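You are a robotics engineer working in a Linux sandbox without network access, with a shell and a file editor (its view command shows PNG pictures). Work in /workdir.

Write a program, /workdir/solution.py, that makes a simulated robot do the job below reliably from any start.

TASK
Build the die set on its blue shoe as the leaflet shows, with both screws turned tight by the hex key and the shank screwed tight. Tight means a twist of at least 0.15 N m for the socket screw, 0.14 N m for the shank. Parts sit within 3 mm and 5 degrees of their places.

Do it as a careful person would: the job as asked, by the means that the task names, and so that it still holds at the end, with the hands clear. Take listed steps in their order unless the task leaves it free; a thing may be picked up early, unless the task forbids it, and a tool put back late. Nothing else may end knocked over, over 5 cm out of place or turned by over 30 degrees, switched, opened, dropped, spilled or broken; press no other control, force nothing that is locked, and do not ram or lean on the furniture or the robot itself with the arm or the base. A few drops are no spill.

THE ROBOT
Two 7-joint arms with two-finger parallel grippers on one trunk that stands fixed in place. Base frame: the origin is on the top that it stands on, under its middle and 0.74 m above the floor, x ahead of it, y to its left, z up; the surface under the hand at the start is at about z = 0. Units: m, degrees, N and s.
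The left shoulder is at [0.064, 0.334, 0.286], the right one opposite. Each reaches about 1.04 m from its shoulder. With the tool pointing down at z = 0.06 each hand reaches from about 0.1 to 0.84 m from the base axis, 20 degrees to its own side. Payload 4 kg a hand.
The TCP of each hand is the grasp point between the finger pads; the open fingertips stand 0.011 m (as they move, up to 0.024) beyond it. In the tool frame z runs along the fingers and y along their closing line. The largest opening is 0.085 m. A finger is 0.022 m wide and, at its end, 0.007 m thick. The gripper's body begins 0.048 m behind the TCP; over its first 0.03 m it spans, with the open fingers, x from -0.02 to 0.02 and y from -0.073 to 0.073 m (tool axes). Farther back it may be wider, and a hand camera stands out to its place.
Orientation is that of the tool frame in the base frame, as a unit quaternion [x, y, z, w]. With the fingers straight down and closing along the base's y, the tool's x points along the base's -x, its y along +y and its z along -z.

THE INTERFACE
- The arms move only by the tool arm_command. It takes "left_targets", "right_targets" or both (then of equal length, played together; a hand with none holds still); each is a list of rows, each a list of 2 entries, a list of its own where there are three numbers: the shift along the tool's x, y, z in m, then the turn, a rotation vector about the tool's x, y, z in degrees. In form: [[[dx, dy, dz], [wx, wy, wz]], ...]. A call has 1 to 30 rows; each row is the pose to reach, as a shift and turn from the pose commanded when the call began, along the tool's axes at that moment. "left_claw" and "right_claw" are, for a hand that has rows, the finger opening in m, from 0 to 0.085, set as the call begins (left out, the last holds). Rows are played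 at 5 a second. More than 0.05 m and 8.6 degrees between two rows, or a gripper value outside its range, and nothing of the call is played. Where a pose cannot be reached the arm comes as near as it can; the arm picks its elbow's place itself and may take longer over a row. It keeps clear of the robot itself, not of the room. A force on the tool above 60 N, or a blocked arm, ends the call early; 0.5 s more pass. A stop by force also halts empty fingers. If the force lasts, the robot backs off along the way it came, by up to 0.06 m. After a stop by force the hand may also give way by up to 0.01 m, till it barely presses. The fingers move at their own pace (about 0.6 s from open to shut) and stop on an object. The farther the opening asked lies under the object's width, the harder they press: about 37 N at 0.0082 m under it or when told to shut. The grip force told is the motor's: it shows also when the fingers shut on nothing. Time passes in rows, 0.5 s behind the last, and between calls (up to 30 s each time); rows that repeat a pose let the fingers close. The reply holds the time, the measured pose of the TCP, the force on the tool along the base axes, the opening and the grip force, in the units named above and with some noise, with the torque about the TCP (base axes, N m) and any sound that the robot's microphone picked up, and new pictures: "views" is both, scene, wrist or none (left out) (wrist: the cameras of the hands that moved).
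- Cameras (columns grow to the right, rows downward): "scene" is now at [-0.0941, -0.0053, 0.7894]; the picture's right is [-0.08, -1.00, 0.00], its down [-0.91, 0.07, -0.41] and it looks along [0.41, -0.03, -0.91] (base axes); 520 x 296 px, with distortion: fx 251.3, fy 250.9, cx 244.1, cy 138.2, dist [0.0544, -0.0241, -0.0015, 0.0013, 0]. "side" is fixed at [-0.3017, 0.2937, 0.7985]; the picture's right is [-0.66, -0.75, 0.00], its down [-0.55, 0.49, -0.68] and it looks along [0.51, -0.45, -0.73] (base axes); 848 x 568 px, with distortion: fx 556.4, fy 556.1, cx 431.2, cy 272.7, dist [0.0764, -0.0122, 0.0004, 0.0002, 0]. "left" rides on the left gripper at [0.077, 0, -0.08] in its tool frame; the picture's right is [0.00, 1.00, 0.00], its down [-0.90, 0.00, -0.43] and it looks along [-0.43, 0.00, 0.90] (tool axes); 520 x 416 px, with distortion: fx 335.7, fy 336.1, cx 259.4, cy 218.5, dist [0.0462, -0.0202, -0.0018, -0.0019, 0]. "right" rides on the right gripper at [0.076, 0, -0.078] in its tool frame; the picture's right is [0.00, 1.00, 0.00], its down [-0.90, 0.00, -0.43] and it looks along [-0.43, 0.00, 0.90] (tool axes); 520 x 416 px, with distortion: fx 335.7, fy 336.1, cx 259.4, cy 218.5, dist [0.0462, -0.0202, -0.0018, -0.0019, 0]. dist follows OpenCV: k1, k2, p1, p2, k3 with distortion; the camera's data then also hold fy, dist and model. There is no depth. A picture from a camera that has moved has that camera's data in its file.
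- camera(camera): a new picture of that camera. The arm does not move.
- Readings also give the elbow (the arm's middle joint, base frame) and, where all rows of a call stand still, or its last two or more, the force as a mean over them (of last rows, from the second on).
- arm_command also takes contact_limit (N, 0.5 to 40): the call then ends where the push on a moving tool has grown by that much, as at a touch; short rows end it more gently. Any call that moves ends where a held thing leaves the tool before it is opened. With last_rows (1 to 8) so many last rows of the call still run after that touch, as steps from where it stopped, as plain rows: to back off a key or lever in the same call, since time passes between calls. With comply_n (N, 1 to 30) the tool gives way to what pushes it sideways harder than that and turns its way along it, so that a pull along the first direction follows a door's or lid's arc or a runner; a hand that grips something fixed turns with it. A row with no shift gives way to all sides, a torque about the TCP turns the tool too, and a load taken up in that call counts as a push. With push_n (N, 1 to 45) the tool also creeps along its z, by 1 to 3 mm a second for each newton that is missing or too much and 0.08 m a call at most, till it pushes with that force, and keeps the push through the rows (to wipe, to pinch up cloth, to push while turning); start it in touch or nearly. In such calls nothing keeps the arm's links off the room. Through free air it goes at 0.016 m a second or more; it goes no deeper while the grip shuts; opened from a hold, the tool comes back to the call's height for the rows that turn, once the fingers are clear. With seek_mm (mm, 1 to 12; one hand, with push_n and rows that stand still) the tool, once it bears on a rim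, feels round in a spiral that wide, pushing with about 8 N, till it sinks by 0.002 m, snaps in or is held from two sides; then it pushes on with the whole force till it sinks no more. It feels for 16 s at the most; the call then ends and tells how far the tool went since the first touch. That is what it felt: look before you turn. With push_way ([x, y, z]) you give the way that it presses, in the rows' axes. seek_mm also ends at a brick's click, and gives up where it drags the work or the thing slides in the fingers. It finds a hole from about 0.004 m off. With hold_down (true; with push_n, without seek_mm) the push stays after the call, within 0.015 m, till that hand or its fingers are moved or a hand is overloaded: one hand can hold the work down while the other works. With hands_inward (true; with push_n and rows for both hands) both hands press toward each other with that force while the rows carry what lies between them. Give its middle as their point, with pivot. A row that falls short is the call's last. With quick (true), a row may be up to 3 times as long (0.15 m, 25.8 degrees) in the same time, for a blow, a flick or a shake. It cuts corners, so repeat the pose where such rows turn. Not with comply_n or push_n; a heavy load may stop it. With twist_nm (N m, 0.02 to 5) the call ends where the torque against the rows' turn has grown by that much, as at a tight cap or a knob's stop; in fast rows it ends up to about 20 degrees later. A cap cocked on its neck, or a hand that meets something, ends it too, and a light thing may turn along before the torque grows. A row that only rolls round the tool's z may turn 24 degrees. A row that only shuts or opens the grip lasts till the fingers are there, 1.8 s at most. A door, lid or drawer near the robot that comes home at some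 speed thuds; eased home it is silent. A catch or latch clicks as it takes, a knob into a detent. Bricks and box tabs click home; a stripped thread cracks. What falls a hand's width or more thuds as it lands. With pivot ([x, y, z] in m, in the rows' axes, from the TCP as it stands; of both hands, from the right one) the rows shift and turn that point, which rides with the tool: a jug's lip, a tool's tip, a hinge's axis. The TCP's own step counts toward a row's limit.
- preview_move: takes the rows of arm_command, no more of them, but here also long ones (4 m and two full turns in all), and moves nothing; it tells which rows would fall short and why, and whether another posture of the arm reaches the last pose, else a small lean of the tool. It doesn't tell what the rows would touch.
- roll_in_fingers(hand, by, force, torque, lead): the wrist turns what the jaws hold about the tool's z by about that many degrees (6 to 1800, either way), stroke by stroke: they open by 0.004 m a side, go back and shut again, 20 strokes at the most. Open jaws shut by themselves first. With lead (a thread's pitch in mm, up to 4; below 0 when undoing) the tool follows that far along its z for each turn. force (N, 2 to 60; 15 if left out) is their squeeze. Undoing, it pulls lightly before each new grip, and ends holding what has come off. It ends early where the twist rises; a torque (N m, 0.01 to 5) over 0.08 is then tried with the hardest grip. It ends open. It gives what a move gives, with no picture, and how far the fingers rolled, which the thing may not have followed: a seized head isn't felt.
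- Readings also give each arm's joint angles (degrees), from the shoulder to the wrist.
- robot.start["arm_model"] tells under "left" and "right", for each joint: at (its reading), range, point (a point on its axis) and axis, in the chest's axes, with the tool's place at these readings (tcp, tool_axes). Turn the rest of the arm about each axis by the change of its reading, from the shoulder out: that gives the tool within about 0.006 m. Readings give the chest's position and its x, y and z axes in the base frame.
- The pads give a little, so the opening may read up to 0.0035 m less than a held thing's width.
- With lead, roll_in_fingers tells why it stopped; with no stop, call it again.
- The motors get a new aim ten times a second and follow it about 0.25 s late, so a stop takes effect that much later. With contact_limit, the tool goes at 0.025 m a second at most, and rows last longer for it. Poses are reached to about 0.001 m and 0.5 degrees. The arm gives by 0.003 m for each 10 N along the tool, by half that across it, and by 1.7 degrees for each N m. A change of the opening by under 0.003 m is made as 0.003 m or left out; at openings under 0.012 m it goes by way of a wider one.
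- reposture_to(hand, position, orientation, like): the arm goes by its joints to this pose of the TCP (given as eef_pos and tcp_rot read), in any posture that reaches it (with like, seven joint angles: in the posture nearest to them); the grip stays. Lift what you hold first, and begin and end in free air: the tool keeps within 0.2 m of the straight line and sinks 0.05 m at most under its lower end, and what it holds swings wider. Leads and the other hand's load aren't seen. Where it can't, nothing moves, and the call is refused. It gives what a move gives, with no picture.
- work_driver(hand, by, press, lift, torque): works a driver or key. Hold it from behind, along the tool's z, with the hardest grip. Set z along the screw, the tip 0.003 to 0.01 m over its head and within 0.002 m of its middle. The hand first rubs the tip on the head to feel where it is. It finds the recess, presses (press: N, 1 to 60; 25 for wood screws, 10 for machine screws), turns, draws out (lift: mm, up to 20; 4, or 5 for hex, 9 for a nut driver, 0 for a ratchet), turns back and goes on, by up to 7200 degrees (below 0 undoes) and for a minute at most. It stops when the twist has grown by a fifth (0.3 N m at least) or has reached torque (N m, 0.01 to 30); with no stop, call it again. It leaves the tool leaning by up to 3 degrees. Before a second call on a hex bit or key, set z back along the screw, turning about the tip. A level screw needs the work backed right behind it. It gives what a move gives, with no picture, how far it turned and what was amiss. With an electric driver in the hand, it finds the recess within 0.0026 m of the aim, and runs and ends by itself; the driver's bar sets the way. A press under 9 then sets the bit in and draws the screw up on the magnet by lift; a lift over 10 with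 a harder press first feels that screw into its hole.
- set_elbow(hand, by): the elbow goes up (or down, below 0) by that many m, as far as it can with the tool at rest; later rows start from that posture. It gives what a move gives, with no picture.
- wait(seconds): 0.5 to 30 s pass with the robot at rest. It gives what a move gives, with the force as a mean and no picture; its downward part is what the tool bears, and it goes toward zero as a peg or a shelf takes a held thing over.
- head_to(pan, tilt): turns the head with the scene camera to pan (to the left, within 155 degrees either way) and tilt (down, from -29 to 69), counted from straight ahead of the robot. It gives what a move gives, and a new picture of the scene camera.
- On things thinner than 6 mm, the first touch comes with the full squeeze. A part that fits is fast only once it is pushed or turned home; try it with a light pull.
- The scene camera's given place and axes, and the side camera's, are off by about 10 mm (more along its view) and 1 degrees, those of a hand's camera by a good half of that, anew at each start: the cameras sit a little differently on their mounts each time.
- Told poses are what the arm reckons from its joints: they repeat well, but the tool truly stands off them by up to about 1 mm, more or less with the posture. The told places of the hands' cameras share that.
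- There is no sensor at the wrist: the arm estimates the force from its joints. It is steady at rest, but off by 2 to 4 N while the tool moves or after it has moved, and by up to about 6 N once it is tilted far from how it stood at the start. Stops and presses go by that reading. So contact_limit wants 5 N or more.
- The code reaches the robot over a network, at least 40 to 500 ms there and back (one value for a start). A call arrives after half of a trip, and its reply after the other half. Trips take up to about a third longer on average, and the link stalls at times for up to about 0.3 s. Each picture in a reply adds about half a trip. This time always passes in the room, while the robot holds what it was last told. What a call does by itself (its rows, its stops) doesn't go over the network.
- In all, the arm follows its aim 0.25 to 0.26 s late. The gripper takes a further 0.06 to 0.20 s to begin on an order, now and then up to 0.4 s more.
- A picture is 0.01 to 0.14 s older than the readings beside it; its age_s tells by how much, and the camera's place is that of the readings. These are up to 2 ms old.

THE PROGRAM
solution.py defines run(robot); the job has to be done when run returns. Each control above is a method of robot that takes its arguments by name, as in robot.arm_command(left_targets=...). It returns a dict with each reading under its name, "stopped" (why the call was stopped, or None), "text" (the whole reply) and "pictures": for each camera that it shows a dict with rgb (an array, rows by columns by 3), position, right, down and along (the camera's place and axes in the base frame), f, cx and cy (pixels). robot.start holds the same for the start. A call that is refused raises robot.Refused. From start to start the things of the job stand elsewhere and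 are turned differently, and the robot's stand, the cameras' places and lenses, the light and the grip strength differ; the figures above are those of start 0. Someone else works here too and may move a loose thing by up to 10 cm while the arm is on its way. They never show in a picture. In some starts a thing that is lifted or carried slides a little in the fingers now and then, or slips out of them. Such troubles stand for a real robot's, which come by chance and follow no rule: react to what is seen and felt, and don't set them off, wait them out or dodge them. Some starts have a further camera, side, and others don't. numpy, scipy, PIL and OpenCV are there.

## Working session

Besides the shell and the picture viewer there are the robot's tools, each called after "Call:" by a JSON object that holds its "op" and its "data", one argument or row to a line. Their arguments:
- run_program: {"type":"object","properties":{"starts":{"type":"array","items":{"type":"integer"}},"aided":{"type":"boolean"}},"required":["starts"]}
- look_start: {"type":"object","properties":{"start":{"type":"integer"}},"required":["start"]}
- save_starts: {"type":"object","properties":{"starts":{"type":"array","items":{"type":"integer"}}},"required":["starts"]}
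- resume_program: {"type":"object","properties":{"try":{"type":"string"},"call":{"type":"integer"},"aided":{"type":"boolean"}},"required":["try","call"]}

Start 0 reads:
time_s: 0.0
left_eef_pos: [0.3762, -0.0065, 0.2694]
left_tcp_rot: [0.0, 1.0, 0.0, 0.0]
left_force: [0.0, 0.0, 0.0]
left_torque: [0.0, 0.0, 0.0]
left_grip_width: 0.0851
left_gripper_force: 0.0
left_joint angles: [41.8, 23.0, -7.2, 84.7, 3.0, 72.5, 130.7]
left_elbow: [0.1859, 0.2251, 0.6732]
right_eef_pos: [0.4414, -0.4833, 0.2993]
right_tcp_rot: [-0.001, 1.0, 0.0, 0.0]
right_force: [0.0, 0.0, 0.0]
right_torque: [0.0, 0.0, 0.0]
right_grip_width: 0.0851
right_gripper_force: 0.1
right_joint angles: [13.0, 17.9, 47.6, 91.8, -13.5, 76.3, -143.5]
right_elbow: [0.1923, -0.307, 0.685]
chest position: [-0.0, -0.0002, 0.2858]
chest axes: [[1.0, 0.0, 0.0], [0.0, 1.0, 0.0], [0.0, 0.0, 1.0]]
head pan, tilt: [-4.6, 65.7]
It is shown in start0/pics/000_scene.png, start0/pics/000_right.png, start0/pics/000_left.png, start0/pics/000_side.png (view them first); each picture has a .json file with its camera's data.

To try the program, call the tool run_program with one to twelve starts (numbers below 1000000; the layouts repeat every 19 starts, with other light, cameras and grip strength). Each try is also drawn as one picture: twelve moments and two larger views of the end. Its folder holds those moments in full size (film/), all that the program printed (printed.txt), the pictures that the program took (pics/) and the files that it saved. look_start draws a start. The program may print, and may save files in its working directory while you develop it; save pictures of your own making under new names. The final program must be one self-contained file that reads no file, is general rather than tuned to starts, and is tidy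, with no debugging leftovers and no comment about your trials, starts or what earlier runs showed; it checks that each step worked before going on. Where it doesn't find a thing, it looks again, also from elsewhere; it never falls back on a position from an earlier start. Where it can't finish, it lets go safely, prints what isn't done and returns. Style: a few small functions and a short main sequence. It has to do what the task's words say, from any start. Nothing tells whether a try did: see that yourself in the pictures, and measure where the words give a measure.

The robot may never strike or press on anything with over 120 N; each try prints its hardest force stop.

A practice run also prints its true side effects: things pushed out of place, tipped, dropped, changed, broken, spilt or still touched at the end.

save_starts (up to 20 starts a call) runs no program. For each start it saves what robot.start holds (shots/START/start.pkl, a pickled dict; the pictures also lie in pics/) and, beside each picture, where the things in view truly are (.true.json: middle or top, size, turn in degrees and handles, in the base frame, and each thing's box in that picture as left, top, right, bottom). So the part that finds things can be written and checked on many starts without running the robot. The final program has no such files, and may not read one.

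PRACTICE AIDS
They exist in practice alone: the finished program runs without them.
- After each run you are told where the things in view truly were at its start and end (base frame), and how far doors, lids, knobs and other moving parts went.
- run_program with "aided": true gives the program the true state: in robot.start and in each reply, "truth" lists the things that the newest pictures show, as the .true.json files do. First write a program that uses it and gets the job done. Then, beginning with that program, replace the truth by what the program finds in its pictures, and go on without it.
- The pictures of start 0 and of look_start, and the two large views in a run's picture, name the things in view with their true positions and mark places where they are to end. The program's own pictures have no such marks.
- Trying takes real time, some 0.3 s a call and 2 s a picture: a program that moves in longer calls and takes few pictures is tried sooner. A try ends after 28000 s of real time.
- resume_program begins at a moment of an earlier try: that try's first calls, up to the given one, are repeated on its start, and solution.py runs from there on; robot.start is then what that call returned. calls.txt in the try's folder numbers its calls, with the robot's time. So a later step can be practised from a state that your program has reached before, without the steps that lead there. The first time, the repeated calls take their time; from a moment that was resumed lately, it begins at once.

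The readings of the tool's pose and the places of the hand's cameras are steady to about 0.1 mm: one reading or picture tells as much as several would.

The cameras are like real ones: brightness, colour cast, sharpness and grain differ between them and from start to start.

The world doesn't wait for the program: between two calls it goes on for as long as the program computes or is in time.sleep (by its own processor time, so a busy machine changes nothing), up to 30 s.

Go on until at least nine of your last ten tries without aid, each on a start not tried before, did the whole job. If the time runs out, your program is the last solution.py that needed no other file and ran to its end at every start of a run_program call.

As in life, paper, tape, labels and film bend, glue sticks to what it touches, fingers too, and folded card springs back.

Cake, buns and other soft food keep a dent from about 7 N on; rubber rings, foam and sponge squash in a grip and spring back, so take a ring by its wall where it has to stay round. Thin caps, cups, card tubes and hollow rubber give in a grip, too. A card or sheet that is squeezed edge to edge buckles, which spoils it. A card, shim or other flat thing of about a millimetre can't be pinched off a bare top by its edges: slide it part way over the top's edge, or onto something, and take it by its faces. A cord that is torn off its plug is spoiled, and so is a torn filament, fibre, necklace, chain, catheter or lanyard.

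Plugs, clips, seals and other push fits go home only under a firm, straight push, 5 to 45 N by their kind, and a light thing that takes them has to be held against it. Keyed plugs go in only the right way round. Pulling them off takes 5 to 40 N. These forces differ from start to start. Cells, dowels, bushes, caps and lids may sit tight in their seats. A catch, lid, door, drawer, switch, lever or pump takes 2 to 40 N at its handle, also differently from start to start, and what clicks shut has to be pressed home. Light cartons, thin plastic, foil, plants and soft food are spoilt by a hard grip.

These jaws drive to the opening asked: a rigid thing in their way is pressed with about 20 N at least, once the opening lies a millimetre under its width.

```bash
cd /workdir; ls -laR . | head -50; for f in start0/pics/*.json; do echo $f; cat $f; echo; done; nproc; free -g; python3 -c "import cv2, scipy, numpy; print(cv2.__version__, scipy.__version__, numpy.__version__)"
```

```text
.:
total 16
drwxr-xr-x  4 agent agent 4096 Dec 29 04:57 .
drwxr-xr-x 22 root  root  4096 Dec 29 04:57 ..
drwxr-xr-x  2 agent agent 4096 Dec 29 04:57 pics
drwxr-xr-x  3 agent agent 4096 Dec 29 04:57 start0

./pics:
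total 8
drwxr-xr-x 2 agent agent 4096 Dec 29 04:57 .
drwxr-xr-x 4 agent agent 4096 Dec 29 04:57 ..

./start0:
total 12
drwxr-xr-x 3 agent agent 4096 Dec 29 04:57 .
drwxr-xr-x 4 agent agent 4096 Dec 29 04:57 ..
drwxr-xr-x 2 agent agent 4096 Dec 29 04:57 pics

./start0/pics:
total 1572
drwxr-xr-x 2 agent agent   4096 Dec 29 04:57 .
drwxr-xr-x 3 agent agent   4096 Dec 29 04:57 ..
-rw-r--r-- 1 agent agent    272 Jan  1  1970 000_left.json
-rw-r--r-- 1 agent agent 311871 Jan  1  1970 000_left.png
-rw-r--r-- 1 agent agent    276 Jan  1  1970 000_right.json
-rw-r--r-- 1 agent agent 316700 Jan  1  1970 000_right.png
-rw-r--r-- 1 agent agent    280 Jan  1  1970 000_scene.json
-rw-r--r-- 1 agent agent 251413 Jan  1  1970 000_scene.png
-rw-r--r-- 1 agent agent    276 Jan  1  1970 000_side.json
-rw-r--r-- 1 agent agent 695533 Jan  1  1970 000_side.png
start0/pics/000_left.json
{"position": [0.2994, -0.0064, 0.3491], "right": [0.0, 1.0, 0.0009], "down": [0.9025, -0.0004, 0.4307], "along": [0.4307, 0.0008, -0.9025], "f": 335.7, "cx": 259.4, "cy": 218.5, "fy": 336.1, "dist": [0.0462, -0.0202, -0.0018, -0.0019, 0], "model": "radial", "age_s": 0.04}
start0/pics/000_right.json
{"position": [0.3659, -0.4827, 0.3775], "right": [-0.0012, 1.0, 0.0006], "down": [0.9028, 0.0008, 0.4301], "along": [0.4301, 0.0011, -0.9028], "f": 335.7, "cx": 259.4, "cy": 218.5, "fy": 336.1, "dist": [0.0462, -0.0202, -0.0018, -0.0019, 0], "model": "radial", "age_s": 0.044}
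start0/pics/000_scene.json
{"position": [-0.0941, -0.0053, 0.7894], "right": [-0.0803, -0.9968, 0.0], "down": [-0.9082, 0.0731, -0.4121], "along": [0.4108, -0.0331, -0.9111], "f": 251.3, "cx": 244.1, "cy": 138.2, "fy": 250.9, "dist": [0.0544, -0.0241, -0.0015, 0.0013, 0], "model": "radial", "age_s": 0.038}
start0/pics/000_side.json
{"position": [-0.3017, 0.2937, 0.7985], "right": [-0.6647, -0.7472, 0.0], "down": [-0.5484, 0.4878, -0.6792], "along": [0.5074, -0.4514, -0.734], "f": 556.4, "cx": 431.2, "cy": 272.7, "fy": 556.1, "dist": [0.0764, -0.0122, 0.0004, 0.0002, 0], "model": "radial", "age_s": 0.08}
2
               total        used        free      shared  buff/cache   available
Mem:               3           0           3           0           0           3
Swap:              0           0           0
4.12.0 1.16.1 2.3.5
```

View /workdir/start0/pics/000_scene.png

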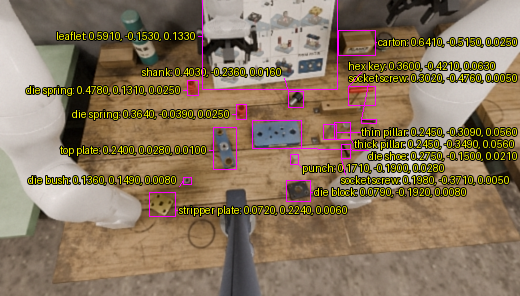

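View /workdir/start0/pics/000_side.png

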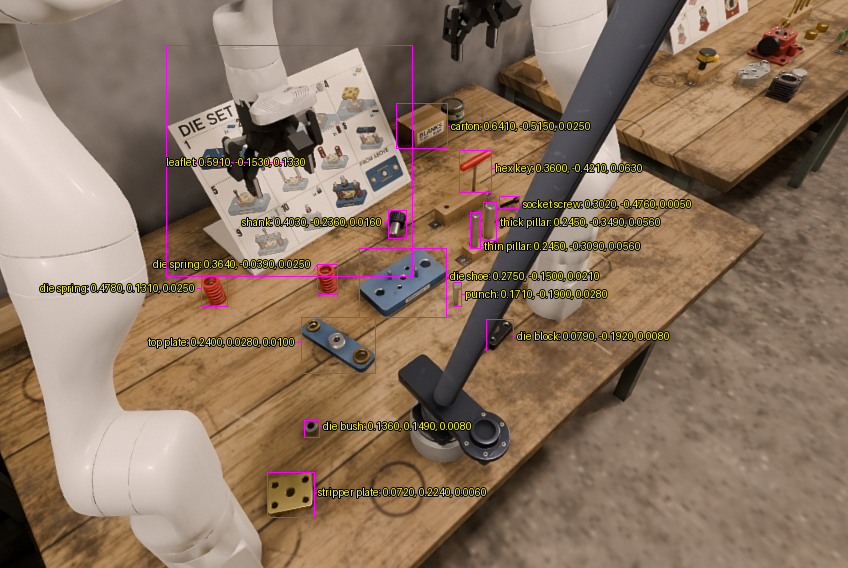

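View /workdir/start0/pics/000_left.png

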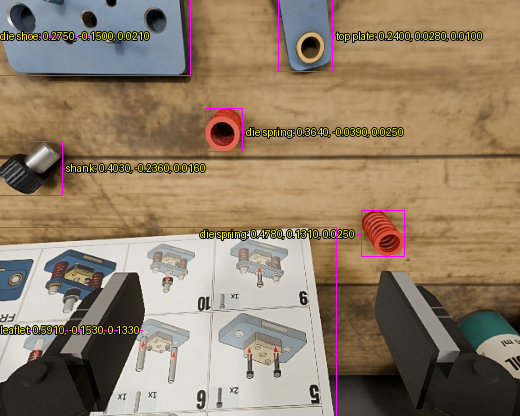

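View /workdir/start0/pics/000_right.png

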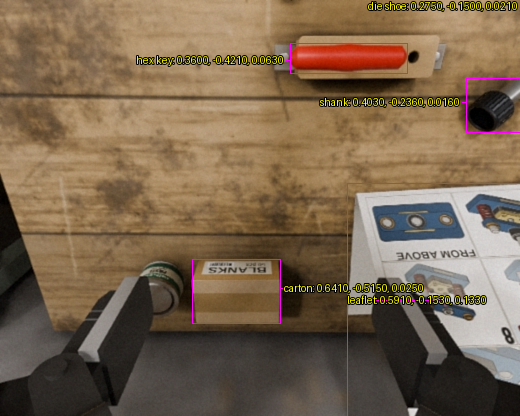

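Call:
{"op": "save_starts", "data": {
  "starts": [0,1,2,3,4,5,6,7,8,9,10,11,12,13,14,15,16,17,18]
}}

```text
shots/0: start.pkl, pics/000_scene.true.json, pics/000_right.true.json, pics/000_left.true.json, pics/000_side.true.json
shots/1: start.pkl, pics/000_scene.true.json, pics/000_right.true.json, pics/000_left.true.json, pics/000_side.true.json
shots/2: start.pkl, pics/000_scene.true.json, pics/000_right.true.json, pics/000_left.true.json, pics/000_side.true.json
shots/3: start.pkl, pics/000_scene.true.json, pics/000_right.true.json, pics/000_left.true.json, pics/000_side.true.json
shots/4: start.pkl, pics/000_scene.true.json, pics/000_right.true.json, pics/000_left.true.json, pics/000_side.true.json
shots/5: start.pkl, pics/000_scene.true.json, pics/000_right.true.json, pics/000_left.true.json, pics/000_side.true.json
shots/6: start.pkl, pics/000_scene.true.json, pics/000_right.true.json, pics/000_left.true.json, pics/000_side.true.json
shots/7: start.pkl, pics/000_scene.true.json, pics/000_right.true.json, pics/000_left.true.json, pics/000_side.true.json
shots/8: start.pkl, pics/000_scene.true.json, pics/000_right.true.json, pics/000_left.true.json, pics/000_side.true.json
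shots/9: start.pkl, pics/000_scene.true.json, pics/000_right.true.json, pics/000_left.true.json, pics/000_side.true.json
shots/10: start.pkl, pics/000_scene.true.json, pics/000_right.true.json, pics/000_left.true.json, pics/000_side.true.json
shots/11: start.pkl, pics/000_scene.true.json, pics/000_right.true.json, pics/000_left.true.json, pics/000_side.true.json
shots/12: start.pkl, pics/000_scene.true.json, pics/000_right.true.json, pics/000_left.true.json, pics/000_side.true.json
shots/13: start.pkl, pics/000_scene.true.json, pics/000_right.true.json, pics/000_left.true.json, pics/000_side.true.json
shots/14: start.pkl, pics/000_scene.true.json, pics/000_right.true.json, pics/000_left.true.json, pics/000_side.true.json
shots/15: start.pkl, pics/000_scene.true.json, pics/000_right.true.json, pics/000_left.true.json, pics/000_side.true.json
shots/16: start.pkl, pics/000_scene.true.json, pics/000_right.true.json, pics/000_left.true.json, pics/000_side.true.json
shots/17: start.pkl, pics/000_scene.true.json, pics/000_right.true.json, pics/000_left.true.json, pics/000_side.true.json
shots/18: start.pkl, pics/000_scene.true.json, pics/000_right.true.json, pics/000_left.true.json, pics/000_side.true.json
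```

```bash
cd /workdir; ls shots/0 shots/0/pics; cat shots/0/pics/000_side.true.json; echo; python3 -c "
import pickle
d=pickle.load(open('shots/0/start.pkl','rb'))
for k,v in d.items():
    if k=='pictures':
        for c,p in v.items(): print(c,{a:(b if a!='rgb' else b.shape) for a,b in p.items()})
    else: print(k,':',v)
"
```

```text
shots/0:
pics
start.pkl

shots/0/pics:
000_left.json
000_left.png
000_left.true.json
000_right.json
000_right.png
000_right.true.json
000_scene.json
000_scene.png
000_scene.true.json
000_side.json
000_side.png
000_side.true.json
{"time_s": 0.0, "things": [{"name": "thin pillar", "centre": [0.245, -0.309, 0.056], "size": [0.016, 0.016, 0.1], "yaw": -90.0, "tilt": 0, "foot_top_z": [0.006, 0.106], "box": [470, 212, 480, 248]}, {"name": "thick pillar", "centre": [0.245, -0.349, 0.056], "size": [0.02, 0.02, 0.1], "yaw": -90.0, "tilt": 0, "foot_top_z": [0.006, 0.106], "box": [483, 202, 496, 240]}, {"name": "die block", "centre": [0.079, -0.192, 0.008], "size": [0.06, 0.048, 0.016], "yaw": 99.0, "tilt": 0, "foot_top_z": [0.0, 0.016], "box": [486, 319, 513, 351]}, {"name": "die bush", "centre": [0.136, 0.149, 0.008], "size": [0.02, 0.02, 0.016], "yaw": 154.0, "tilt": 0, "foot_top_z": [0.0, 0.016], "box": [304, 420, 319, 437]}, {"name": "stripper plate", "centre": [0.072, 0.224, 0.006], "size": [0.06, 0.048, 0.012], "yaw": -122.0, "tilt": 0, "foot_top_z": [0.0, 0.012], "box": [267, 472, 314, 517]}, {"name": "die spring", "centre": [0.478, 0.131, 0.025], "size": [0.031, 0.029, 0.05], "yaw": -79.0, "tilt": 0, "foot_top_z": [0.0, 0.05], "box": [201, 275, 227, 306]}, {"name": "die spring", "centre": [0.364, -0.039, 0.025], "size": [0.031, 0.029, 0.05], "yaw": -108.0, "tilt": 0, "foot_top_z": [0.0, 0.05], "box": [317, 264, 337, 294]}, {"name": "top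 plate", "centre": [0.24, 0.028, 0.01], "size": [0.146, 0.04, 0.02], "yaw": -167.0, "tilt": 0, "foot_top_z": [0.0, 0.02], "box": [301, 317, 375, 373]}, {"name": "punch", "centre": [0.171, -0.19, 0.028], "size": [0.016, 0.016, 0.056], "yaw": -22.0, "tilt": 0, "foot_top_z": [0.0, 0.056], "box": [453, 282, 461, 306]}, {"name": "socket screw", "centre": [0.198, -0.371, 0.005], "size": [0.013, 0.013, 0.046], "yaw": -64.0, "tilt": 86, "foot_top_z": [-0.004, 0.015]}, {"name": "socket screw", "centre": [0.302, -0.476, 0.005], "size": [0.013, 0.013, 0.046], "yaw": 0.0, "tilt": 86, "foot_top_z": [-0.004, 0.015], "box": [499, 196, 519, 208]}, {"name": "shank", "centre": [0.403, -0.236, 0.016], "size": [0.035, 0.035, 0.052], "yaw": 128.0, "tilt": 106, "foot_top_z": [-0.008, 0.04], "box": [388, 210, 406, 238]}, {"name": "hex key", "centre": [0.36, -0.421, 0.063], "size": [0.084, 0.017, 0.116], "yaw": -90.0, "tilt": 0, "foot_top_z": [0.005, 0.122], "box": [459, 150, 491, 192]}, {"name": "die shoe", "centre": [0.275, -0.15, 0.021], "size": [0.156, 0.084, 0.042], "yaw": -90.0, "tilt": 0, "foot_top_z": [0.0, 0.042], "box": [359, 248, 446, 317]}, {"name": "leaflet", "centre": [0.591, -0.153, 0.133], "size": [0.42, 0.193, 0.265], "yaw": -86.0, "tilt": 0, "foot_top_z": [0.0, 0.265], "box": [166, 45, 412, 276]}, {"name": "carton", "centre": [0.641, -0.515, 0.025], "size": [0.11, 0.07, 0.05], "yaw": -89.0, "tilt": 0, "foot_top_z": [0.0, 0.05], "box": [396, 103, 447, 148]}]}
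stopped : None
text : time_s: 0.0
left_eef_pos: [0.3762, -0.0065, 0.2694]
left_tcp_rot: [0.0, 1.0, 0.0, 0.0]
left_force: [0.0, 0.0, 0.0]
left_torque: [0.0, 0.0, 0.0]
left_grip_width: 0.0851
left_gripper_force: 0.0
left_joint angles: [41.8, 23.0, -7.2, 84.7, 3.0, 72.5, 130.7]
left_elbow: [0.1859, 0.2251, 0.6732]
right_eef_pos: [0.4414, -0.4833, 0.2993]
right_tcp_rot: [-0.001, 1.0, 0.0, 0.0]
right_force: [0.0, 0.0, 0.0]
right_torque: [0.0, 0.0, 0.0]
right_grip_width: 0.0851
right_gripper_force: 0.1
right_joint angles: [13.0, 17.9, 47.6, 91.8, -13.5, 76.3, -143.5]
right_elbow: [0.1923, -0.307, 0.685]
chest position: [-0.0, -0.0002, 0.2858]
chest axes: [[1.0, 0.0, 0.0], [0.0, 1.0, 0.0], [0.0, 0.0, 1.0]]
head pan, tilt: [-4.6, 65.7]
time_s : 0.0
left_eef_pos : [0.3762, -0.0065, 0.2694]
left_tcp_rot : [0.0, 1.0, 0.0, 0.0]
left_force : [0.0, 0.0, 0.0]
left_torque : [0.0, 0.0, 0.0]
left_grip_width : 0.0851
left_gripper_force : 0.0
left_joint angles : [41.8, 23.0, -7.2, 84.7, 3.0, 72.5, 130.7]
left_elbow : [0.1859, 0.2251, 0.6732]
right_eef_pos : [0.4414, -0.4833, 0.2993]
right_tcp_rot : [-0.001, 1.0, 0.0, 0.0]
right_force : [0.0, 0.0, 0.0]
right_torque : [0.0, 0.0, 0.0]
right_grip_width : 0.0851
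right_gripper_force : 0.1
right_joint angles : [13.0, 17.9, 47.6, 91.8, -13.5, 76.3, -143.5]
right_elbow : [0.1923, -0.307, 0.685]
chest position : [-0.0, -0.0002, 0.2858]
chest axes : [[1.0, 0.0, 0.0], [0.0, 1.0, 0.0], [0.0, 0.0, 1.0]]
head pan, tilt : [-4.6, 65.7]
scene {'position': array([-0.0941, -0.0053,  0.7894]), 'right': array([-0.0803, -0.9968,  0.    ]), 'down': array([-0.9082,  0.0731, -0.4121]), 'along': array([ 0.4108, -0.0331, -0.9111]), 'f': 251.3, 'cx': 244.1, 'cy': 138.2, 'fy': 250.9, 'dist': array([ 0.0544, -0.0241, -0.0015,  0.0013,  0.    ]), 'model': 'radial', 'age_s': 0.038, 'rgb': (296, 520, 3)}
right {'position': array([ 0.3659, -0.4827,  0.3775]), 'right': array([-1.2e-03,  1.0e+00,  6.0e-04]), 'down': array([9.028e-01, 8.000e-04, 4.301e-01]), 'along': array([ 0.4301,  0.0011, -0.9028]), 'f': 335.7, 'cx': 259.4, 'cy': 218.5, 'fy': 336.1, 'dist': array([ 0.0462, -0.0202, -0.0018, -0.0019,  0.    ]), 'model': 'radial', 'age_s': 0.044, 'rgb': (416, 520, 3)}
left {'position': array([ 0.2994, -0.0064,  0.3491]), 'right': array([0.e+00, 1.e+00, 9.e-04]), 'down': array([ 9.025e-01, -4.000e-04,  4.307e-01]), 'along': array([ 4.307e-01,  8.000e-04, -9.025e-01]), 'f': 335.7, 'cx': 259.4, 'cy': 218.5, 'fy': 336.1, 'dist': array([ 0.0462, -0.0202, -0.0018, -0.0019,  0.    ]), 'model': 'radial', 'age_s': 0.04, 'rgb': (416, 520, 3)}
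side {'position': array([-0.3017,  0.2937,  0.7985]), 'right': array([-0.6647, -0.7472,  0.    ]), 'down': array([-0.5484,  0.4878, -0.6792]), 'along': array([ 0.5074, -0.4514, -0.734 ]), 'f': 556.4, 'cx': 431.2, 'cy': 272.7, 'fy': 556.1, 'dist': array([ 0.0764, -0.0122,  0.0004,  0.0002,  0.    ]), 'model': 'radial', 'age_s': 0.08, 'rgb': (568, 848, 3)}
arm_model : {'left': {'at': [41.76, 22.99, -7.19, 84.74, 2.95, 72.46, 130.7], 'range': [[-175.0, 175.0], [-126.0, 126.0], [-175.0, 175.0], [2.0, 145.0], [-175.0, 175.0], [-117.0, 117.0], [-175.0, 175.0]], 'point': [[0.06, 0.33, -0.1283], [0.0636, 0.334, 0.0], [0.1291, 0.284, 0.1937], [0.1857, 0.2251, 0.3877], [0.3106, 0.0702, 0.3251], [0.3763, -0.0064, 0.2932], [0.3762, -0.0065, 0.1257]], 'axis': [[0.0, 0.0, -1.0], [0.666, 0.7459, 0.0], [0.2914, -0.2602, 0.9205], [0.7468, 0.6633, -0.0489], [0.6221, -0.7226, -0.3016], [0.7579, 0.6524, 0.0002], [0.0, 0.0003, -1.0]], 'slides': [False, False, False, False, False, False, False], 'tcp': [0.3762, -0.0065, -0.0163], 'tool_axes': [[-1.0, -0.0003, 0.0], [-0.0003, 1.0, 0.0003], [0.0, 0.0003, -1.0]]}, 'right': {'at': [12.97, 17.94, 47.58, 91.75, -13.5, 76.34, -143.49], 'range': [[-175.0, 175.0], [-126.0, 126.0], [-175.0, 175.0], [2.0, 145.0], [-175.0, 175.0], [-117.0, 117.0], [-175.0, 175.0]], 'point': [[0.06, -0.33, -0.1283], [0.0612, -0.3352, 0.0], [0.1258, -0.3269, 0.2002], [0.1923, -0.3072, 0.3989], [0.3586, -0.4223, 0.3481], [0.4415, -0.4833, 0.323], [0.4415, -0.4832, 0.1556]], 'axis': [[0.0, 0.0, 1.0], [-0.2244, 0.9745, 0.0], [-0.3001, -0.0691, -0.9514], [0.5331, 0.815, -0.2273], [-0.7815, 0.5772, 0.2367], [0.594, 0.8045, -0.0006], [0.0008, 0.0001, 1.0]], 'slides': [False, False, False, False, False, False, False], 'tcp': [0.4413, -0.4832, 0.0135], 'tool_axes': [[-1.0, -0.0012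, 0.0008], [-0.0012, 1.0, -0.0001], [-0.0008, -0.0001, -1.0]]}}
```

```bash
cd /workdir; cat > tools_truth.py <<'E'
import json,glob,pickle,sys
def truth(s):
    out=[]
    for f in glob.glob(f'shots/{s}/pics/*.true.json'):
        for t in json.load(open(f))['things']:
            if not any(o['name']==t['name'] and o['centre']==t['centre'] for o in out): out.append(t)
    return sorted(out,key=lambda t:t['name'])
if __name__=='__main__':
  for s in map(int,sys.argv[1:]):
    d=pickle.load(open(f'shots/{s}/start.pkl','rb'))
    print(s,list(d['pictures'].keys()) if 'pictures' in d else [k for k in d if k in('side',)],d['left_eef_pos'],d['right_eef_pos'],d['head pan, tilt'],d['chest position'])
    print('   '+'; '.join(f"{t['name'].replace('die ','')[:7]} {t['centre'][0]*1000:.0f},{t['centre'][1]*1000:.0f},{t['centre'][2]*1000:.0f} y{t['yaw']:.0f}"+(f" t{t['tilt']}" if t['tilt'] else '') for t in truth(s)))
E
python3 tools_truth.py 0 1 2 3 4 5 6 7 8 9 10 11 12 13 14 15 16 17 18
```

```text
0 ['scene', 'right', 'left', 'side'] [0.3762, -0.0065, 0.2694] [0.4414, -0.4833, 0.2993] [-4.6, 65.7] [-0.0, -0.0002, 0.2858]
   carton 641,-515,25 y-89; block 79,-192,8 y99; bush 136,149,8 y154; shoe 275,-150,21 y-90; spring 478,131,25 y-79; spring 364,-39,25 y-108; hex key 360,-421,63 y-90; leaflet 591,-153,133 y-86; punch 171,-190,28 y-22; shank 403,-236,16 y128 t106; socket  198,-371,5 y-64 t86; socket  302,-476,5 y0 t86; strippe 72,224,6 y-122; thick p 245,-349,56 y-90; thin pi 245,-309,56 y-90; top pla 240,28,10 y-167
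1 ['scene', 'right', 'left', 'side'] [0.4315, 0.3302, 0.2984] [0.4589, -0.0338, 0.2467] [14.4, 66.6] [-0.0, 0.0001, 0.2857]
   block 422,130,8 y126; bush 365,68,8 y-43; shoe 230,53,21 y-135; spring 485,229,25 y-168; spring 161,257,25 y140; hex key 98,-199,63 y-135; leaflet 411,-228,133 y-139; punch 326,31,28 y-5; shank 210,-169,16 y-1 t106; socket  83,-118,5 y155 t86; socket  -33,-125,5 y131 t86; strippe 287,373,6 y-54; thick p 68,-66,56 y-135; thin pi 96,-38,56 y-135; tool oi 805,111,100 y-138; top pla 359,215,10 y-136
2 ['scene', 'right', 'left', 'side'] [0.5422, 0.0298, 0.3477] [0.4336, -0.3932, 0.2742] [29.8, 61.4] [0.0, -0.0, 0.2859]
   carton 691,-365,25 y-89; block 453,23,8 y-36; bush 200,-97,8 y77; spring 289,140,25 y-159; spring 450,113,25 y84; hex key 410,-271,63 y-90; leaflet 654,-24,133 y-92; paste t 691,-472,23 y-93; punch 212,-54,28 y124; shank 443,-92,16 y-24 t106; socket  195,-228,5 y174 t86; socket  222,-174,5 y-8 t86; strippe 121,-27,6 y-52; thick p 295,-199,56 y-90; thin pi 295,-159,56 y-90; top pla 240,284,10 y-83
3 ['scene', 'right', 'left', 'side'] [0.5429, 0.0085, 0.3369] [0.4944, -0.436, 0.2695] [-1.1, 68.1] [0.0001, -0.0002, 0.2858]
   carton 691,-415,25 y-89; block 163,-105,8 y-176; bush 165,58,8 y-171; spring 311,94,25 y-112; spring 471,-108,25 y28; hex key 410,-321,63 y-90; leaflet 647,5,133 y-86; paste t 691,-522,23 y-93; punch 352,-206,28 y-129; shank 488,-194,16 y-107 t106; socket  166,-213,5 y117 t86; socket  198,-286,5 y-123 t86; strippe 296,291,6 y-139; thick p 295,-249,56 y-90; thin pi 295,-209,56 y-90; top pla 429,61,10 y-87
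4 ['scene', 'right', 'left', 'side'] [0.4435, 0.1189, 0.3091] [0.4447, -0.3122, 0.2673] [21.1, 66.3] [0.0001, 0.0, 0.2858]
   carton 691,-365,25 y-89; block 235,316,8 y-128; bush 206,-13,8 y-71; shoe 325,0,21 y-90; spring 57,76,25 y-131; spring 266,234,25 y-163; hex key 410,-271,63 y-90; leaflet 633,27,133 y-89; punch 250,-147,7 y-68 t86; shank 429,-61,16 y173 t106; socket  351,-248,5 y6 t86; socket  263,-245,5 y-16 t86; strippe 351,245,6 y-168; thick p 295,-199,56 y-90; thin pi 295,-159,56 y-90; top pla 457,262,10 y-100
5 ['scene', 'right', 'left', 'side'] [0.4408, 0.1309, 0.3468] [0.4833, -0.2478, 0.2496] [-0.9, 64.6] [-0.0, -0.0001, 0.2857]
   carton 691,-365,25 y-89; block 306,382,8 y59; bush 261,191,8 y71; shoe 325,0,21 y-90; spring 282,309,25 y98; spring 287,132,25 y-15; hex key 410,-271,63 y-90; leaflet 654,-34,133 y-87; punch 356,-178,28 y43; shank 422,-21,16 y-19 t106; socket  432,-366,5 y54 t86; socket  335,-232,5 y-57 t86; strippe 99,19,6 y-164; thick p 295,-199,56 y-90; thin pi 295,-159,56 y-90; top pla 514,306,10 y129
6 ['scene', 'right', 'left', 'side'] [0.424, 0.1783, 0.2982] [0.4981, -0.2175, 0.2508] [1.4, 62.4] [0.0001, -0.0002, 0.2859]
   carton 691,-365,25 y-89; block 264,298,8 y22; bush 206,185,8 y5; shoe 325,0,21 y-90; spring 206,115,25 y-36; spring 483,182,25 y147; hex key 410,-271,63 y-90; leaflet 631,-16,133 y-86; punch 329,-170,28 y141; shank 455,-176,18 y174 t91; socket  228,-169,5 y88 t86; socket  148,-262,5 y122 t86; strippe 349,202,6 y39; thick p 295,-199,56 y-90; thin pi 295,-159,56 y-90; top pla 438,68,10 y98
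7 ['scene', 'right', 'left', 'side'] [0.5422, -0.038, 0.296] [0.4847, -0.5514, 0.2738] [2.6, 62.9] [-0.0, 0.0, 0.2858]
   carton 691,-465,25 y-89; block 362,285,8 y71; bush 210,-88,8 y81; spring 500,-23,25 y-76; spring 187,162,25 y-41; hex key 410,-371,63 y-90; leaflet 645,-121,133 y-93; paste t 691,-572,23 y-93; punch 416,-51,28 y94; shank 426,-165,16 y134 t106; socket  351,-394,5 y-101 t86; socket  182,-304,5 y83 t86; strippe 474,176,6 y129; thick p 295,-299,56 y-90; thin pi 295,-259,56 y-90; top pla 343,111,10 y-66
8 ['scene', 'right', 'left', 'side'] [0.4255, 0.4605, 0.2536] [0.3761, 0.0158, 0.264] [5.1, 61.0] [0.0001, -0.0001, 0.2858]
   block 243,231,8 y74; bush 248,363,8 y-46; shoe 325,100,21 y-90; spring 481,116,25 y48; spring 187,299,25 y5; hex key 410,-171,63 y-90; leaflet 652,28,133 y-85; punch 429,33,28 y91; shank 450,-13,16 y-171 t106; socket  202,-58,5 y155 t86; socket  206,-224,5 y163 t86; strippe 527,308,6 y60; thick p 295,-99,56 y-90; thin pi 295,-59,56 y-90; tool oi 691,548,100 y-93; top pla 357,306,10 y103
9 ['scene', 'right', 'left', 'side'] [0.3735, -0.0471, 0.2653] [0.3878, -0.4924, 0.3195] [7.9, 55.8] [-0.0, -0.0001, 0.2857]
   block 226,253,8 y129; bush 306,-178,8 y-106; shoe 275,-50,21 y-90; spring 464,-194,25 y24; spring 282,138,25 y46; hex key 360,-321,63 y-90; leaflet 609,6,133 y-91; paste t 641,-522,23 y-93; punch 400,-140,28 y35; shank 463,-59,16 y51 t106; socket  276,-351,5 y-21 t86; socket  178,-181,5 y-158 t86; strippe 399,69,6 y10; thick p 245,-249,56 y-90; thin pi 245,-209,56 y-90; top pla 407,287,10 y54
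10 ['scene', 'right', 'left', 'side'] [0.4043, 0.2174, 0.3174] [0.4425, -0.1258, 0.2718] [27.6, 58.9] [-0.0001, -0.0001, 0.2857]
   carton 691,-315,25 y-89; block 464,124,8 y-145; bush 393,263,8 y157; shoe 325,50,21 y-90; spring 446,219,25 y174; spring 438,324,25 y-168; hex key 410,-221,63 y-90; leaflet 636,140,133 y-92; punch 163,-119,28 y-120; shank 488,-125,16 y-16 t106; socket  347,-213,5 y-51 t86; socket  228,-177,5 y53 t86; strippe 316,191,6 y-176; thick p 295,-149,56 y-90; thin pi 295,-109,56 y-90; top pla 382,441,10 y-105
11 ['scene', 'right', 'left', 'side'] [0.4954, 0.224, 0.2929] [0.4971, -0.2198, 0.2793] [7.5, 62.7] [0.0, 0.0, 0.2859]
   carton 691,-265,25 y-89; block 221,124,8 y29; bush 251,3,8 y-64; shoe 325,100,21 y-90; spring 136,403,25 y127; spring 305,234,25 y-23; hex key 410,-171,63 y-90; leaflet 649,27,133 y-97; punch 393,199,28 y55; shank 472,1,16 y111 t106; socket  185,-218,5 y-2 t86; socket  214,-114,5 y86 t86; strippe 319,320,6 y-71; thick p 295,-99,56 y-90; thin pi 295,-59,56 y-90; top pla 447,356,10 y-55
12 ['scene', 'right', 'left', 'side'] [0.4556, 0.0639, 0.2596] [0.4399, -0.3192, 0.2495] [-6.0, 62.6] [0.0, 0.0001, 0.2858]
   carton 691,-465,25 y-89; block 181,-82,8 y-152; bush 218,228,8 y-39; shoe 325,-100,21 y-90; spring 396,20,25 y12; spring 418,-71,25 y-106; hex key 410,-371,63 y-90; leaflet 654,-121,133 y-92; punch 435,103,28 y-140; shank 437,-141,16 y-48 t106; socket  319,-204,5 y-129 t86; socket  233,-228,5 y97 t86; strippe 303,267,6 y148; thick p 295,-299,56 y-90; thin pi 295,-259,56 y-90; top pla 269,121,10 y6
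13 ['scene', 'right', 'left', 'side'] [0.4488, 0.3049, 0.3183] [0.4438, -0.1217, 0.2438] [26.6, 64.6] [0.0001, -0.0, 0.2858]
   block 287,275,8 y-70; bush 444,94,8 y-110; shoe 325,50,21 y-90; spring 108,192,25 y-129; spring 438,386,25 y-80; hex key 410,-221,63 y-90; leaflet 646,36,133 y-91; punch 506,-81,28 y-137; shank 469,-17,16 y-103 t106; socket  354,-101,5 y-37 t86; socket  190,-117,5 y165 t86; strippe 428,172,6 y-113; thick p 295,-149,56 y-90; thin pi 295,-109,56 y-90; tool oi 691,498,100 y-93; top pla 524,401,10 y-93
14 ['scene', 'right', 'left', 'side'] [0.3734, -0.0472, 0.2633] [0.4884, -0.5737, 0.2616] [-11.7, 64.3] [-0.0001, 0.0, 0.2858]
   block 143,-147,8 y53; bush 180,-79,8 y-118; shoe 275,-50,21 y-90; spring 317,64,25 y165; spring 387,44,25 y-42; hex key 360,-321,63 y-90; leaflet 595,-63,133 y-91; paste t 641,-522,23 y-93; punch 369,-52,28 y-79; shank 393,-152,16 y-165 t106; socket  167,-408,5 y172 t86; socket  305,-214,5 y11 t86; strippe 390,220,6 y-19; thick p 245,-249,56 y-90; thin pi 245,-209,56 y-90; top pla 203,94,10 y176
15 ['scene', 'right', 'left', 'side'] [0.5363, 0.0879, 0.2534] [0.5478, -0.3671, 0.2615] [-3.4, 65.0] [-0.0, 0.0, 0.2859]
   carton 691,-465,25 y-89; block 195,13,8 y139; bush 278,246,8 y167; spring 377,19,25 y163; spring 301,153,25 y-171; hex key 410,-371,63 y-90; leaflet 653,-20,133 y-87; punch 406,-207,28 y-58; shank 432,-102,16 y-134 t106; socket  176,-242,5 y103 t86; socket  160,-324,5 y-92 t86; strippe 122,202,6 y-106; thick p 295,-299,56 y-90; thin pi 295,-259,56 y-90; tool oi 691,348,100 y-93; top pla 406,240,10 y95
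16 ['scene', 'right', 'left', 'side'] [0.4197, 0.1862, 0.296] [0.493, -0.2307, 0.2993] [16.0, 66.5] [0.0001, 0.0001, 0.2859]
   carton 691,-365,25 y-89; block 165,238,8 y-77; bush 179,-47,8 y130; shoe 325,0,21 y-90; spring 343,-118,25 y118; spring 170,320,25 y-37; hex key 410,-271,63 y-90; leaflet 627,-43,133 y-91; punch 188,-288,28 y113; shank 474,84,16 y-11 t106; socket  237,-159,5 y86 t86; socket  338,-251,5 y-39 t86; strippe 461,353,6 y160; thick p 295,-199,56 y-90; thin pi 295,-159,56 y-90; top pla 378,197,10 y-167
17 ['scene', 'right', 'left', 'side'] [0.4136, 0.2011, 0.2909] [0.436, -0.1457, 0.2999] [13.8, 67.3] [-0.0, 0.0001, 0.2858]
   carton 641,-315,25 y-89; block 109,88,8 y86; bush 460,245,8 y36; shoe 275,50,21 y-90; spring 297,-98,25 y139; spring 193,281,25 y-174; hex key 360,-221,63 y-90; leaflet 611,26,133 y-94; punch 431,4,28 y56; shank 441,-61,16 y-35 t106; socket  263,-271,5 y19 t86; socket  88,-219,5 y-174 t86; strippe 186,181,6 y-156; thick p 245,-149,56 y-90; thin pi 245,-109,56 y-90; top pla 323,452,10 y149
18 ['scene', 'right', 'left', 'side'] [0.5069, 0.1969, 0.2706] [0.441, -0.1314, 0.2797] [1.7, 65.3] [0.0, -0.0002, 0.2859]
   block 384,-69,8 y54; bush 446,249,8 y-116; shoe 275,50,21 y-90; spring 115,187,25 y-35; spring 383,107,25 y54; hex key 360,-221,63 y-90; leaflet 604,33,133 y-87; punch 287,-109,28 y132; shank 406,8,16 y-15 t106; socket  434,-227,5 y-17 t86; socket  163,-225,5 y94 t86; strippe 318,199,6 y-114; thick p 245,-149,56 y-90; thin pi 245,-109,56 y-90; tool oi 641,498,100 y-93; top pla 329,407,10 y-100
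```

```bash
cd /workdir; mkdir -p v; python3 -c "
import cv2
a=cv2.imread('shots/14/pics/000_side.png'); cv2.imwrite('v/a.png',a)
b=cv2.imread('shots/1/pics/000_side.png'); cv2.imwrite('v/b.png',b)
"
```

```text
(no output)
```

View /workdir/v/a.png

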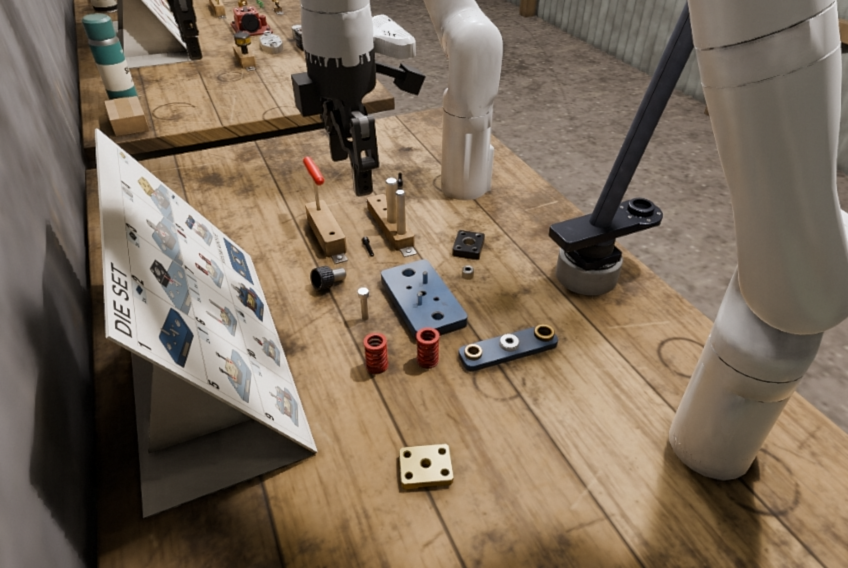

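View /workdir/v/b.png

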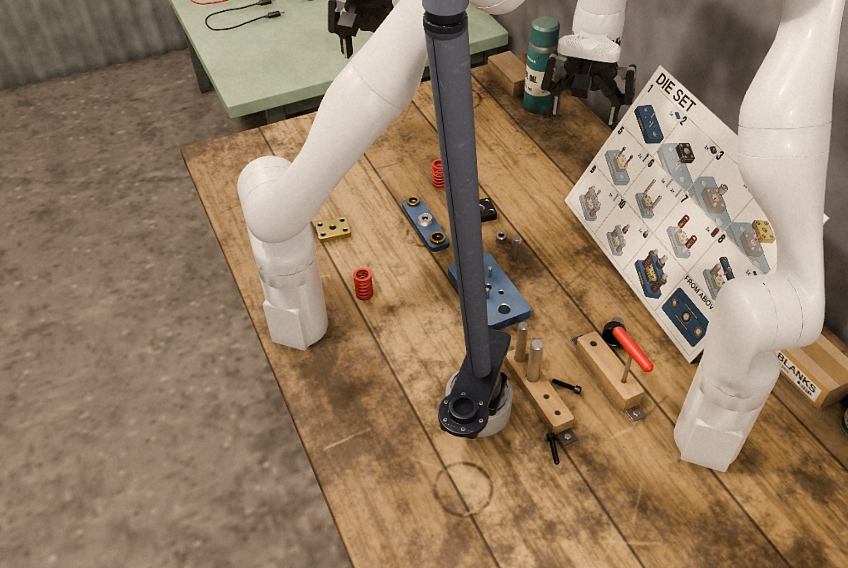

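```bash
cd /workdir; mkdir -p dev; cat > dev/base0.py <<'E'
import numpy as np, cv2, pickle
from scipy.spatial.transform import Rotation as Rot

def down(yaw, pitch=0.0):
    return (Rot.from_euler('z', yaw, degrees=True) * Rot.from_euler('y', -pitch, degrees=True) * Rot.from_quat([0, 1, 0, 0])).as_matrix()

class Arm:
    def __init__(s, robot, name):
        s.robot, s.name = robot, name
        s.take(robot.start); s.sync()
    def take(s, r):
        s.last = r
        s.pos = np.array(r[s.name + '_eef_pos']); s.rot = Rot.from_quat(r[s.name + '_tcp_rot']).as_matrix()
        s.force = np.array(r[s.name + '_force']); s.width = r[s.name + '_grip_width']; s.q = r[s.name + '_joint angles']
        return r
    def sync(s):
        s.cp, s.cr = s.pos.copy(), s.rot.copy()
    def move(s, pos=None, rot=None, claw=None, step=0.04, turn=8.0, hold=0, **kw):
        pos = s.cp if pos is None else np.array(pos, float); rot = s.cr if rot is None else rot
        while True:
            d = s.cr.T @ (pos - s.cp); w = Rot.from_matrix(s.cr.T @ rot).as_rotvec(degrees=True)
            n = max(1, int(np.ceil(max(np.linalg.norm(d) / step, np.linalg.norm(w) / turn))))
            m = min(n, 30 - hold)
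            rows = [[(d * (i + 1) / n).tolist(), (w * (i + 1) / n).tolist()] for i in range(m)]
            if m == n: rows += [rows[-1]] * hold
            a = {s.name + '_targets': rows}
            if claw is not None: a[s.name + '_claw'] = claw
            k = dict(kw)
            if m < n: k.pop('views', None)
            r = s.take(s.robot.arm_command(**a, **k))
            s.cp = s.cp + s.cr @ (d * m / n); s.cr = s.cr @ Rot.from_rotvec(w * m / n, degrees=True).as_matrix()
            if r['stopped']:
                s.sync(); return r
            if m == n: return r
CAM = np.array([0.077, 0, -0.08]); ALONG = np.array([-0.43, 0, 0.903])
def view_pose(target, dist, R):
    return np.array(target) - R @ ALONG * dist - R @ CAM
E
cat > dev/e1.py <<'E'
def run(robot):
    L, R = Arm(robot, 'left'), Arm(robot, 'right')
    T = {t['name']: t for t in robot.start['truth']}
    print(robot.start.keys())
    c = np.array(T['leaflet']['centre']); yaw = T['leaflet']['yaw'] + 90
    Rz = Rot.from_euler('z', yaw, degrees=True).as_matrix()
    up = Rz @ np.array([0.58, 0, 0.81]); side = Rz @ np.array([0, 1, 0])
    c0 = c + Rz @ np.array([-0.005, 0, 0])
    O = down(yaw, 25)
    L.move([0.35, 0.1, 0.33], O)
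    for u in (0.10, 0.02, -0.06):
        for v in (0.11, 0.0, -0.11):
            r = L.move(view_pose(c0 + up * u + side * v, 0.19, O), O, views='wrist')
            print(u, v, r['stopped'], L.pos - L.cp, L.q)
    print(r['text']); print(r.keys())
    L.move([0.3, 0.0, 0.3], down(0))
    for n in ('die shoe', 'top plate', 'die block', 'die bush', 'stripper plate', 'punch', 'shank', 'thin pillar', 'hex key', 'socket screw'):
        p = np.array(T[n]['centre'])
        A = L if p[1] > -0.05 else R
        if A is R: L.move([0.3, 0.35, 0.25])
        else: R.move([0.3, -0.4, 0.25])
        for O, d in ((down(0), 0.2), (down(0, -25), 0.17)):
            q = view_pose(p, d, O)
            if q[2] < p[2] + T[n]['size'][2] / 2 + 0.04: q[2] = p[2] + T[n]['size'][2] / 2 + 0.04
            A.move([q[0], q[1], 0.22], O)
            r = A.move(q, O, views='wrist'); print(n, r['stopped'], A.pos - A.cp, A.q)
            A.move([q[0], q[1], 0.22], O)
E
cat dev/base0.py dev/e1.py > solution.py
```

```text
(no output)
```

Call:
{"op": "run_program", "data": {
  "starts": [6],
  "aided": true
}}

```text
start 6: the program ran to its end; ended at 147 s after 81 calls; force stops 0; side effects: none; picture: runs/002_start6/film.png
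truly, at the start (base frame, m): thin pillar middle [0.295, -0.159, 0.056], turned -90.0 degrees; thick pillar middle [0.295, -0.199, 0.056], turned -90.0 degrees; die block middle [0.264, 0.298, 0.008], turned 22.0 degrees; die bush middle [0.206, 0.185, 0.008], turned 5.0 degrees; stripper plate middle [0.349, 0.202, 0.006], turned 39.0 degrees; die spring middle [0.206, 0.115, 0.025], turned -36.0 degrees; die spring middle [0.483, 0.182, 0.025], turned 147.0 degrees; top plate middle [0.438, 0.068, 0.01], turned 98.0 degrees; punch middle [0.329, -0.17, 0.028], turned 141.0 degrees; socket screw middle [0.228, -0.169, 0.005], turned 88.0 degrees; socket screw middle [0.148, -0.262, 0.005], turned 122.0 degrees; shank middle [0.455, -0.176, 0.018], turned 174.0 degrees; hex key middle [0.41, -0.271, 0.063], turned -90.0 degrees; leaflet middle [0.631, -0.016, 0.133], turned -86.0 degrees; carton middle [0.691, -0.365, 0.025], turned -89.0 degrees; die shoe middle [0.325, 0.0, 0.021], turned -90.0 degrees
truly, at the end (base frame, m): thin pillar middle [0.295, -0.159, 0.056], turned -90.0 degrees; thick pillar middle [0.295, -0.199, 0.056], turned -90.0 degrees; die block middle [0.264, 0.298, 0.008], turned 22.0 degrees; die bush middle [0.206, 0.185, 0.008], turned 5.0 degrees; stripper plate middle [0.349, 0.202, 0.006], turned 39.0 degrees; die spring middle [0.206, 0.115, 0.025], turned -36.0 degrees; die spring middle [0.483, 0.182, 0.025], turned 147.0 degrees; top plate middle [0.438, 0.068, 0.01], turned 98.0 degrees; punch middle [0.329, -0.17, 0.028], turned 141.0 degrees; socket screw middle [0.228, -0.169, 0.005], turned 88.0 degrees; socket screw middle [0.148, -0.262, 0.005], turned 122.0 degrees; shank middle [0.455, -0.176, 0.018], turned 174.0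 degrees; hex key middle [0.41, -0.271, 0.063], turned -90.0 degrees; die shoe middle [0.325, 0.0, 0.021], turned -90.0 degrees; tool oil spray can middle [0.691, 0.448, 0.1], turned -93.0 degrees
the tool's z of: [80.0, -90.0]
chest position: [0.0001, -0.0002, 0.2859]
chest axes: [[1.0, 0.0, 0.0], [0.0, 1.0, 0.0], [0.0, 0.0, 1.0]]
head pan, tilt: [1.4, 62.4]
dict_keys(['stopped', 'text', 'time_s', 'left_eef_pos', 'left_tcp_rot', 'left_force', 'left_torque', 'left_grip_width', 'left_gripper_force', 'left_joint angles', 'left_elbow', 'right_eef_pos', 'right_tcp_rot', 'right_force', 'right_torque', 'right_grip_width', 'right_gripper_force', 'right_joint angles', 'right_elbow', "left joints allow a turn about the tool's z of", 'chest position', 'chest axes', 'head pan, tilt', 'truth', 'pictures'])
die shoe None [-0.0024  0.0214  0.0009] [22.8, 32.5, -39.4, 109.9, 27.4, 47.3, 103.2]
die shoe None [-0.00220127  0.0214     -0.00017447] [12.4, 53.5, -42.4, 87.0, 16.2, 68.1, 125.1]
top plate None [-1.60e-03  2.17e-02 -1.00e-04] [7.7, 37.7, -38.5, 103.3, 29.9, 49.5, 119.8]
top plate None [-0.00180127  0.0215      0.00022553] [5.3, 60.2, -40.1, 71.1, 20.4, 79.9, 137.4]
die block None [0.0002 0.0216 0.0255] [106.1, -22.8, 88.0, 145.1, 35.3, 41.5, 133.7]
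die block None [-0.00050127  0.0211      0.02542553] [137.3, -48.0, 116.6, 120.9, 35.9, 67.3, 135.3]
die bush None [0.0003 0.0218 0.0259] [48.8, 1.6, 7.6, 145.0, -0.5, 33.7, 139.1]
die bush None [-0.00020127  0.0216      0.02612553] [26.9, 27.2, 7.1, 126.0, -14.5, 51.8, 171.7]
stripper plate None [0.0001 0.0217 0.0263] [24.5, 15.2, 4.8, 127.3, -2.0, 38.2, 161.7]
stripper plate None [-0.00040127  0.0212      0.02582553] [4.4, 39.5, -12.9, 100.4, 1.3, 65.1, 163.0]
punch None [-0.0007  0.0003  0.0002] [-12.4, 27.9, -58.5, 125.7, 34.7, 44.5, 110.8]
punch None [-3.0126879e-04 -1.0000000e-04 -1.0000000e-04] [-12.6, 52.6, -55.4, 100.3, 27.7, 69.8, 127.2]
shank None [-0.0005  0.0003 -0.0012] [-13.3, 40.6, -54.0, 107.0, 40.5, 54.0, 120.3]
shank None [-4.01268790e-04 -2.00000000e-04 -1.38777878e-17] [-8.2, 62.4, -51.4, 73.7, 31.0, 84.5, 137.8]
thin pillar None [-1.e-04  8.e-04 -2.e-04] [-13.8, 22.1, -64.3, 126.3, 27.4, 47.4, 111.7]
thin pillar None [ 1.9873121e-04 -1.0000000e-04 -6.0000000e-04] [-13.3, 45.9, -59.5, 103.0, 22.3, 72.2, 125.4]
hex key None [-0.0008  0.0003 -0.0006] [-35.8, 30.8, -64.1, 115.7, 34.2, 55.2, 134.1]
hex key None [ 9.873121e-05  3.000000e-04 -4.000000e-04] [-23.2, 51.4, -56.8, 84.7, 28.6, 88.0, 142.8]
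socket screw None [ 0.0023 -0.0002  0.0959] [-96.6, 25.7, -149.2, 143.2, 14.9, 60.4, 117.4]
socket screw None [ 0.00209873 -0.0006      0.09502553] [-165.1, -11.0, -173.5, 132.9, -5.5, 61.4, 175.4]
```

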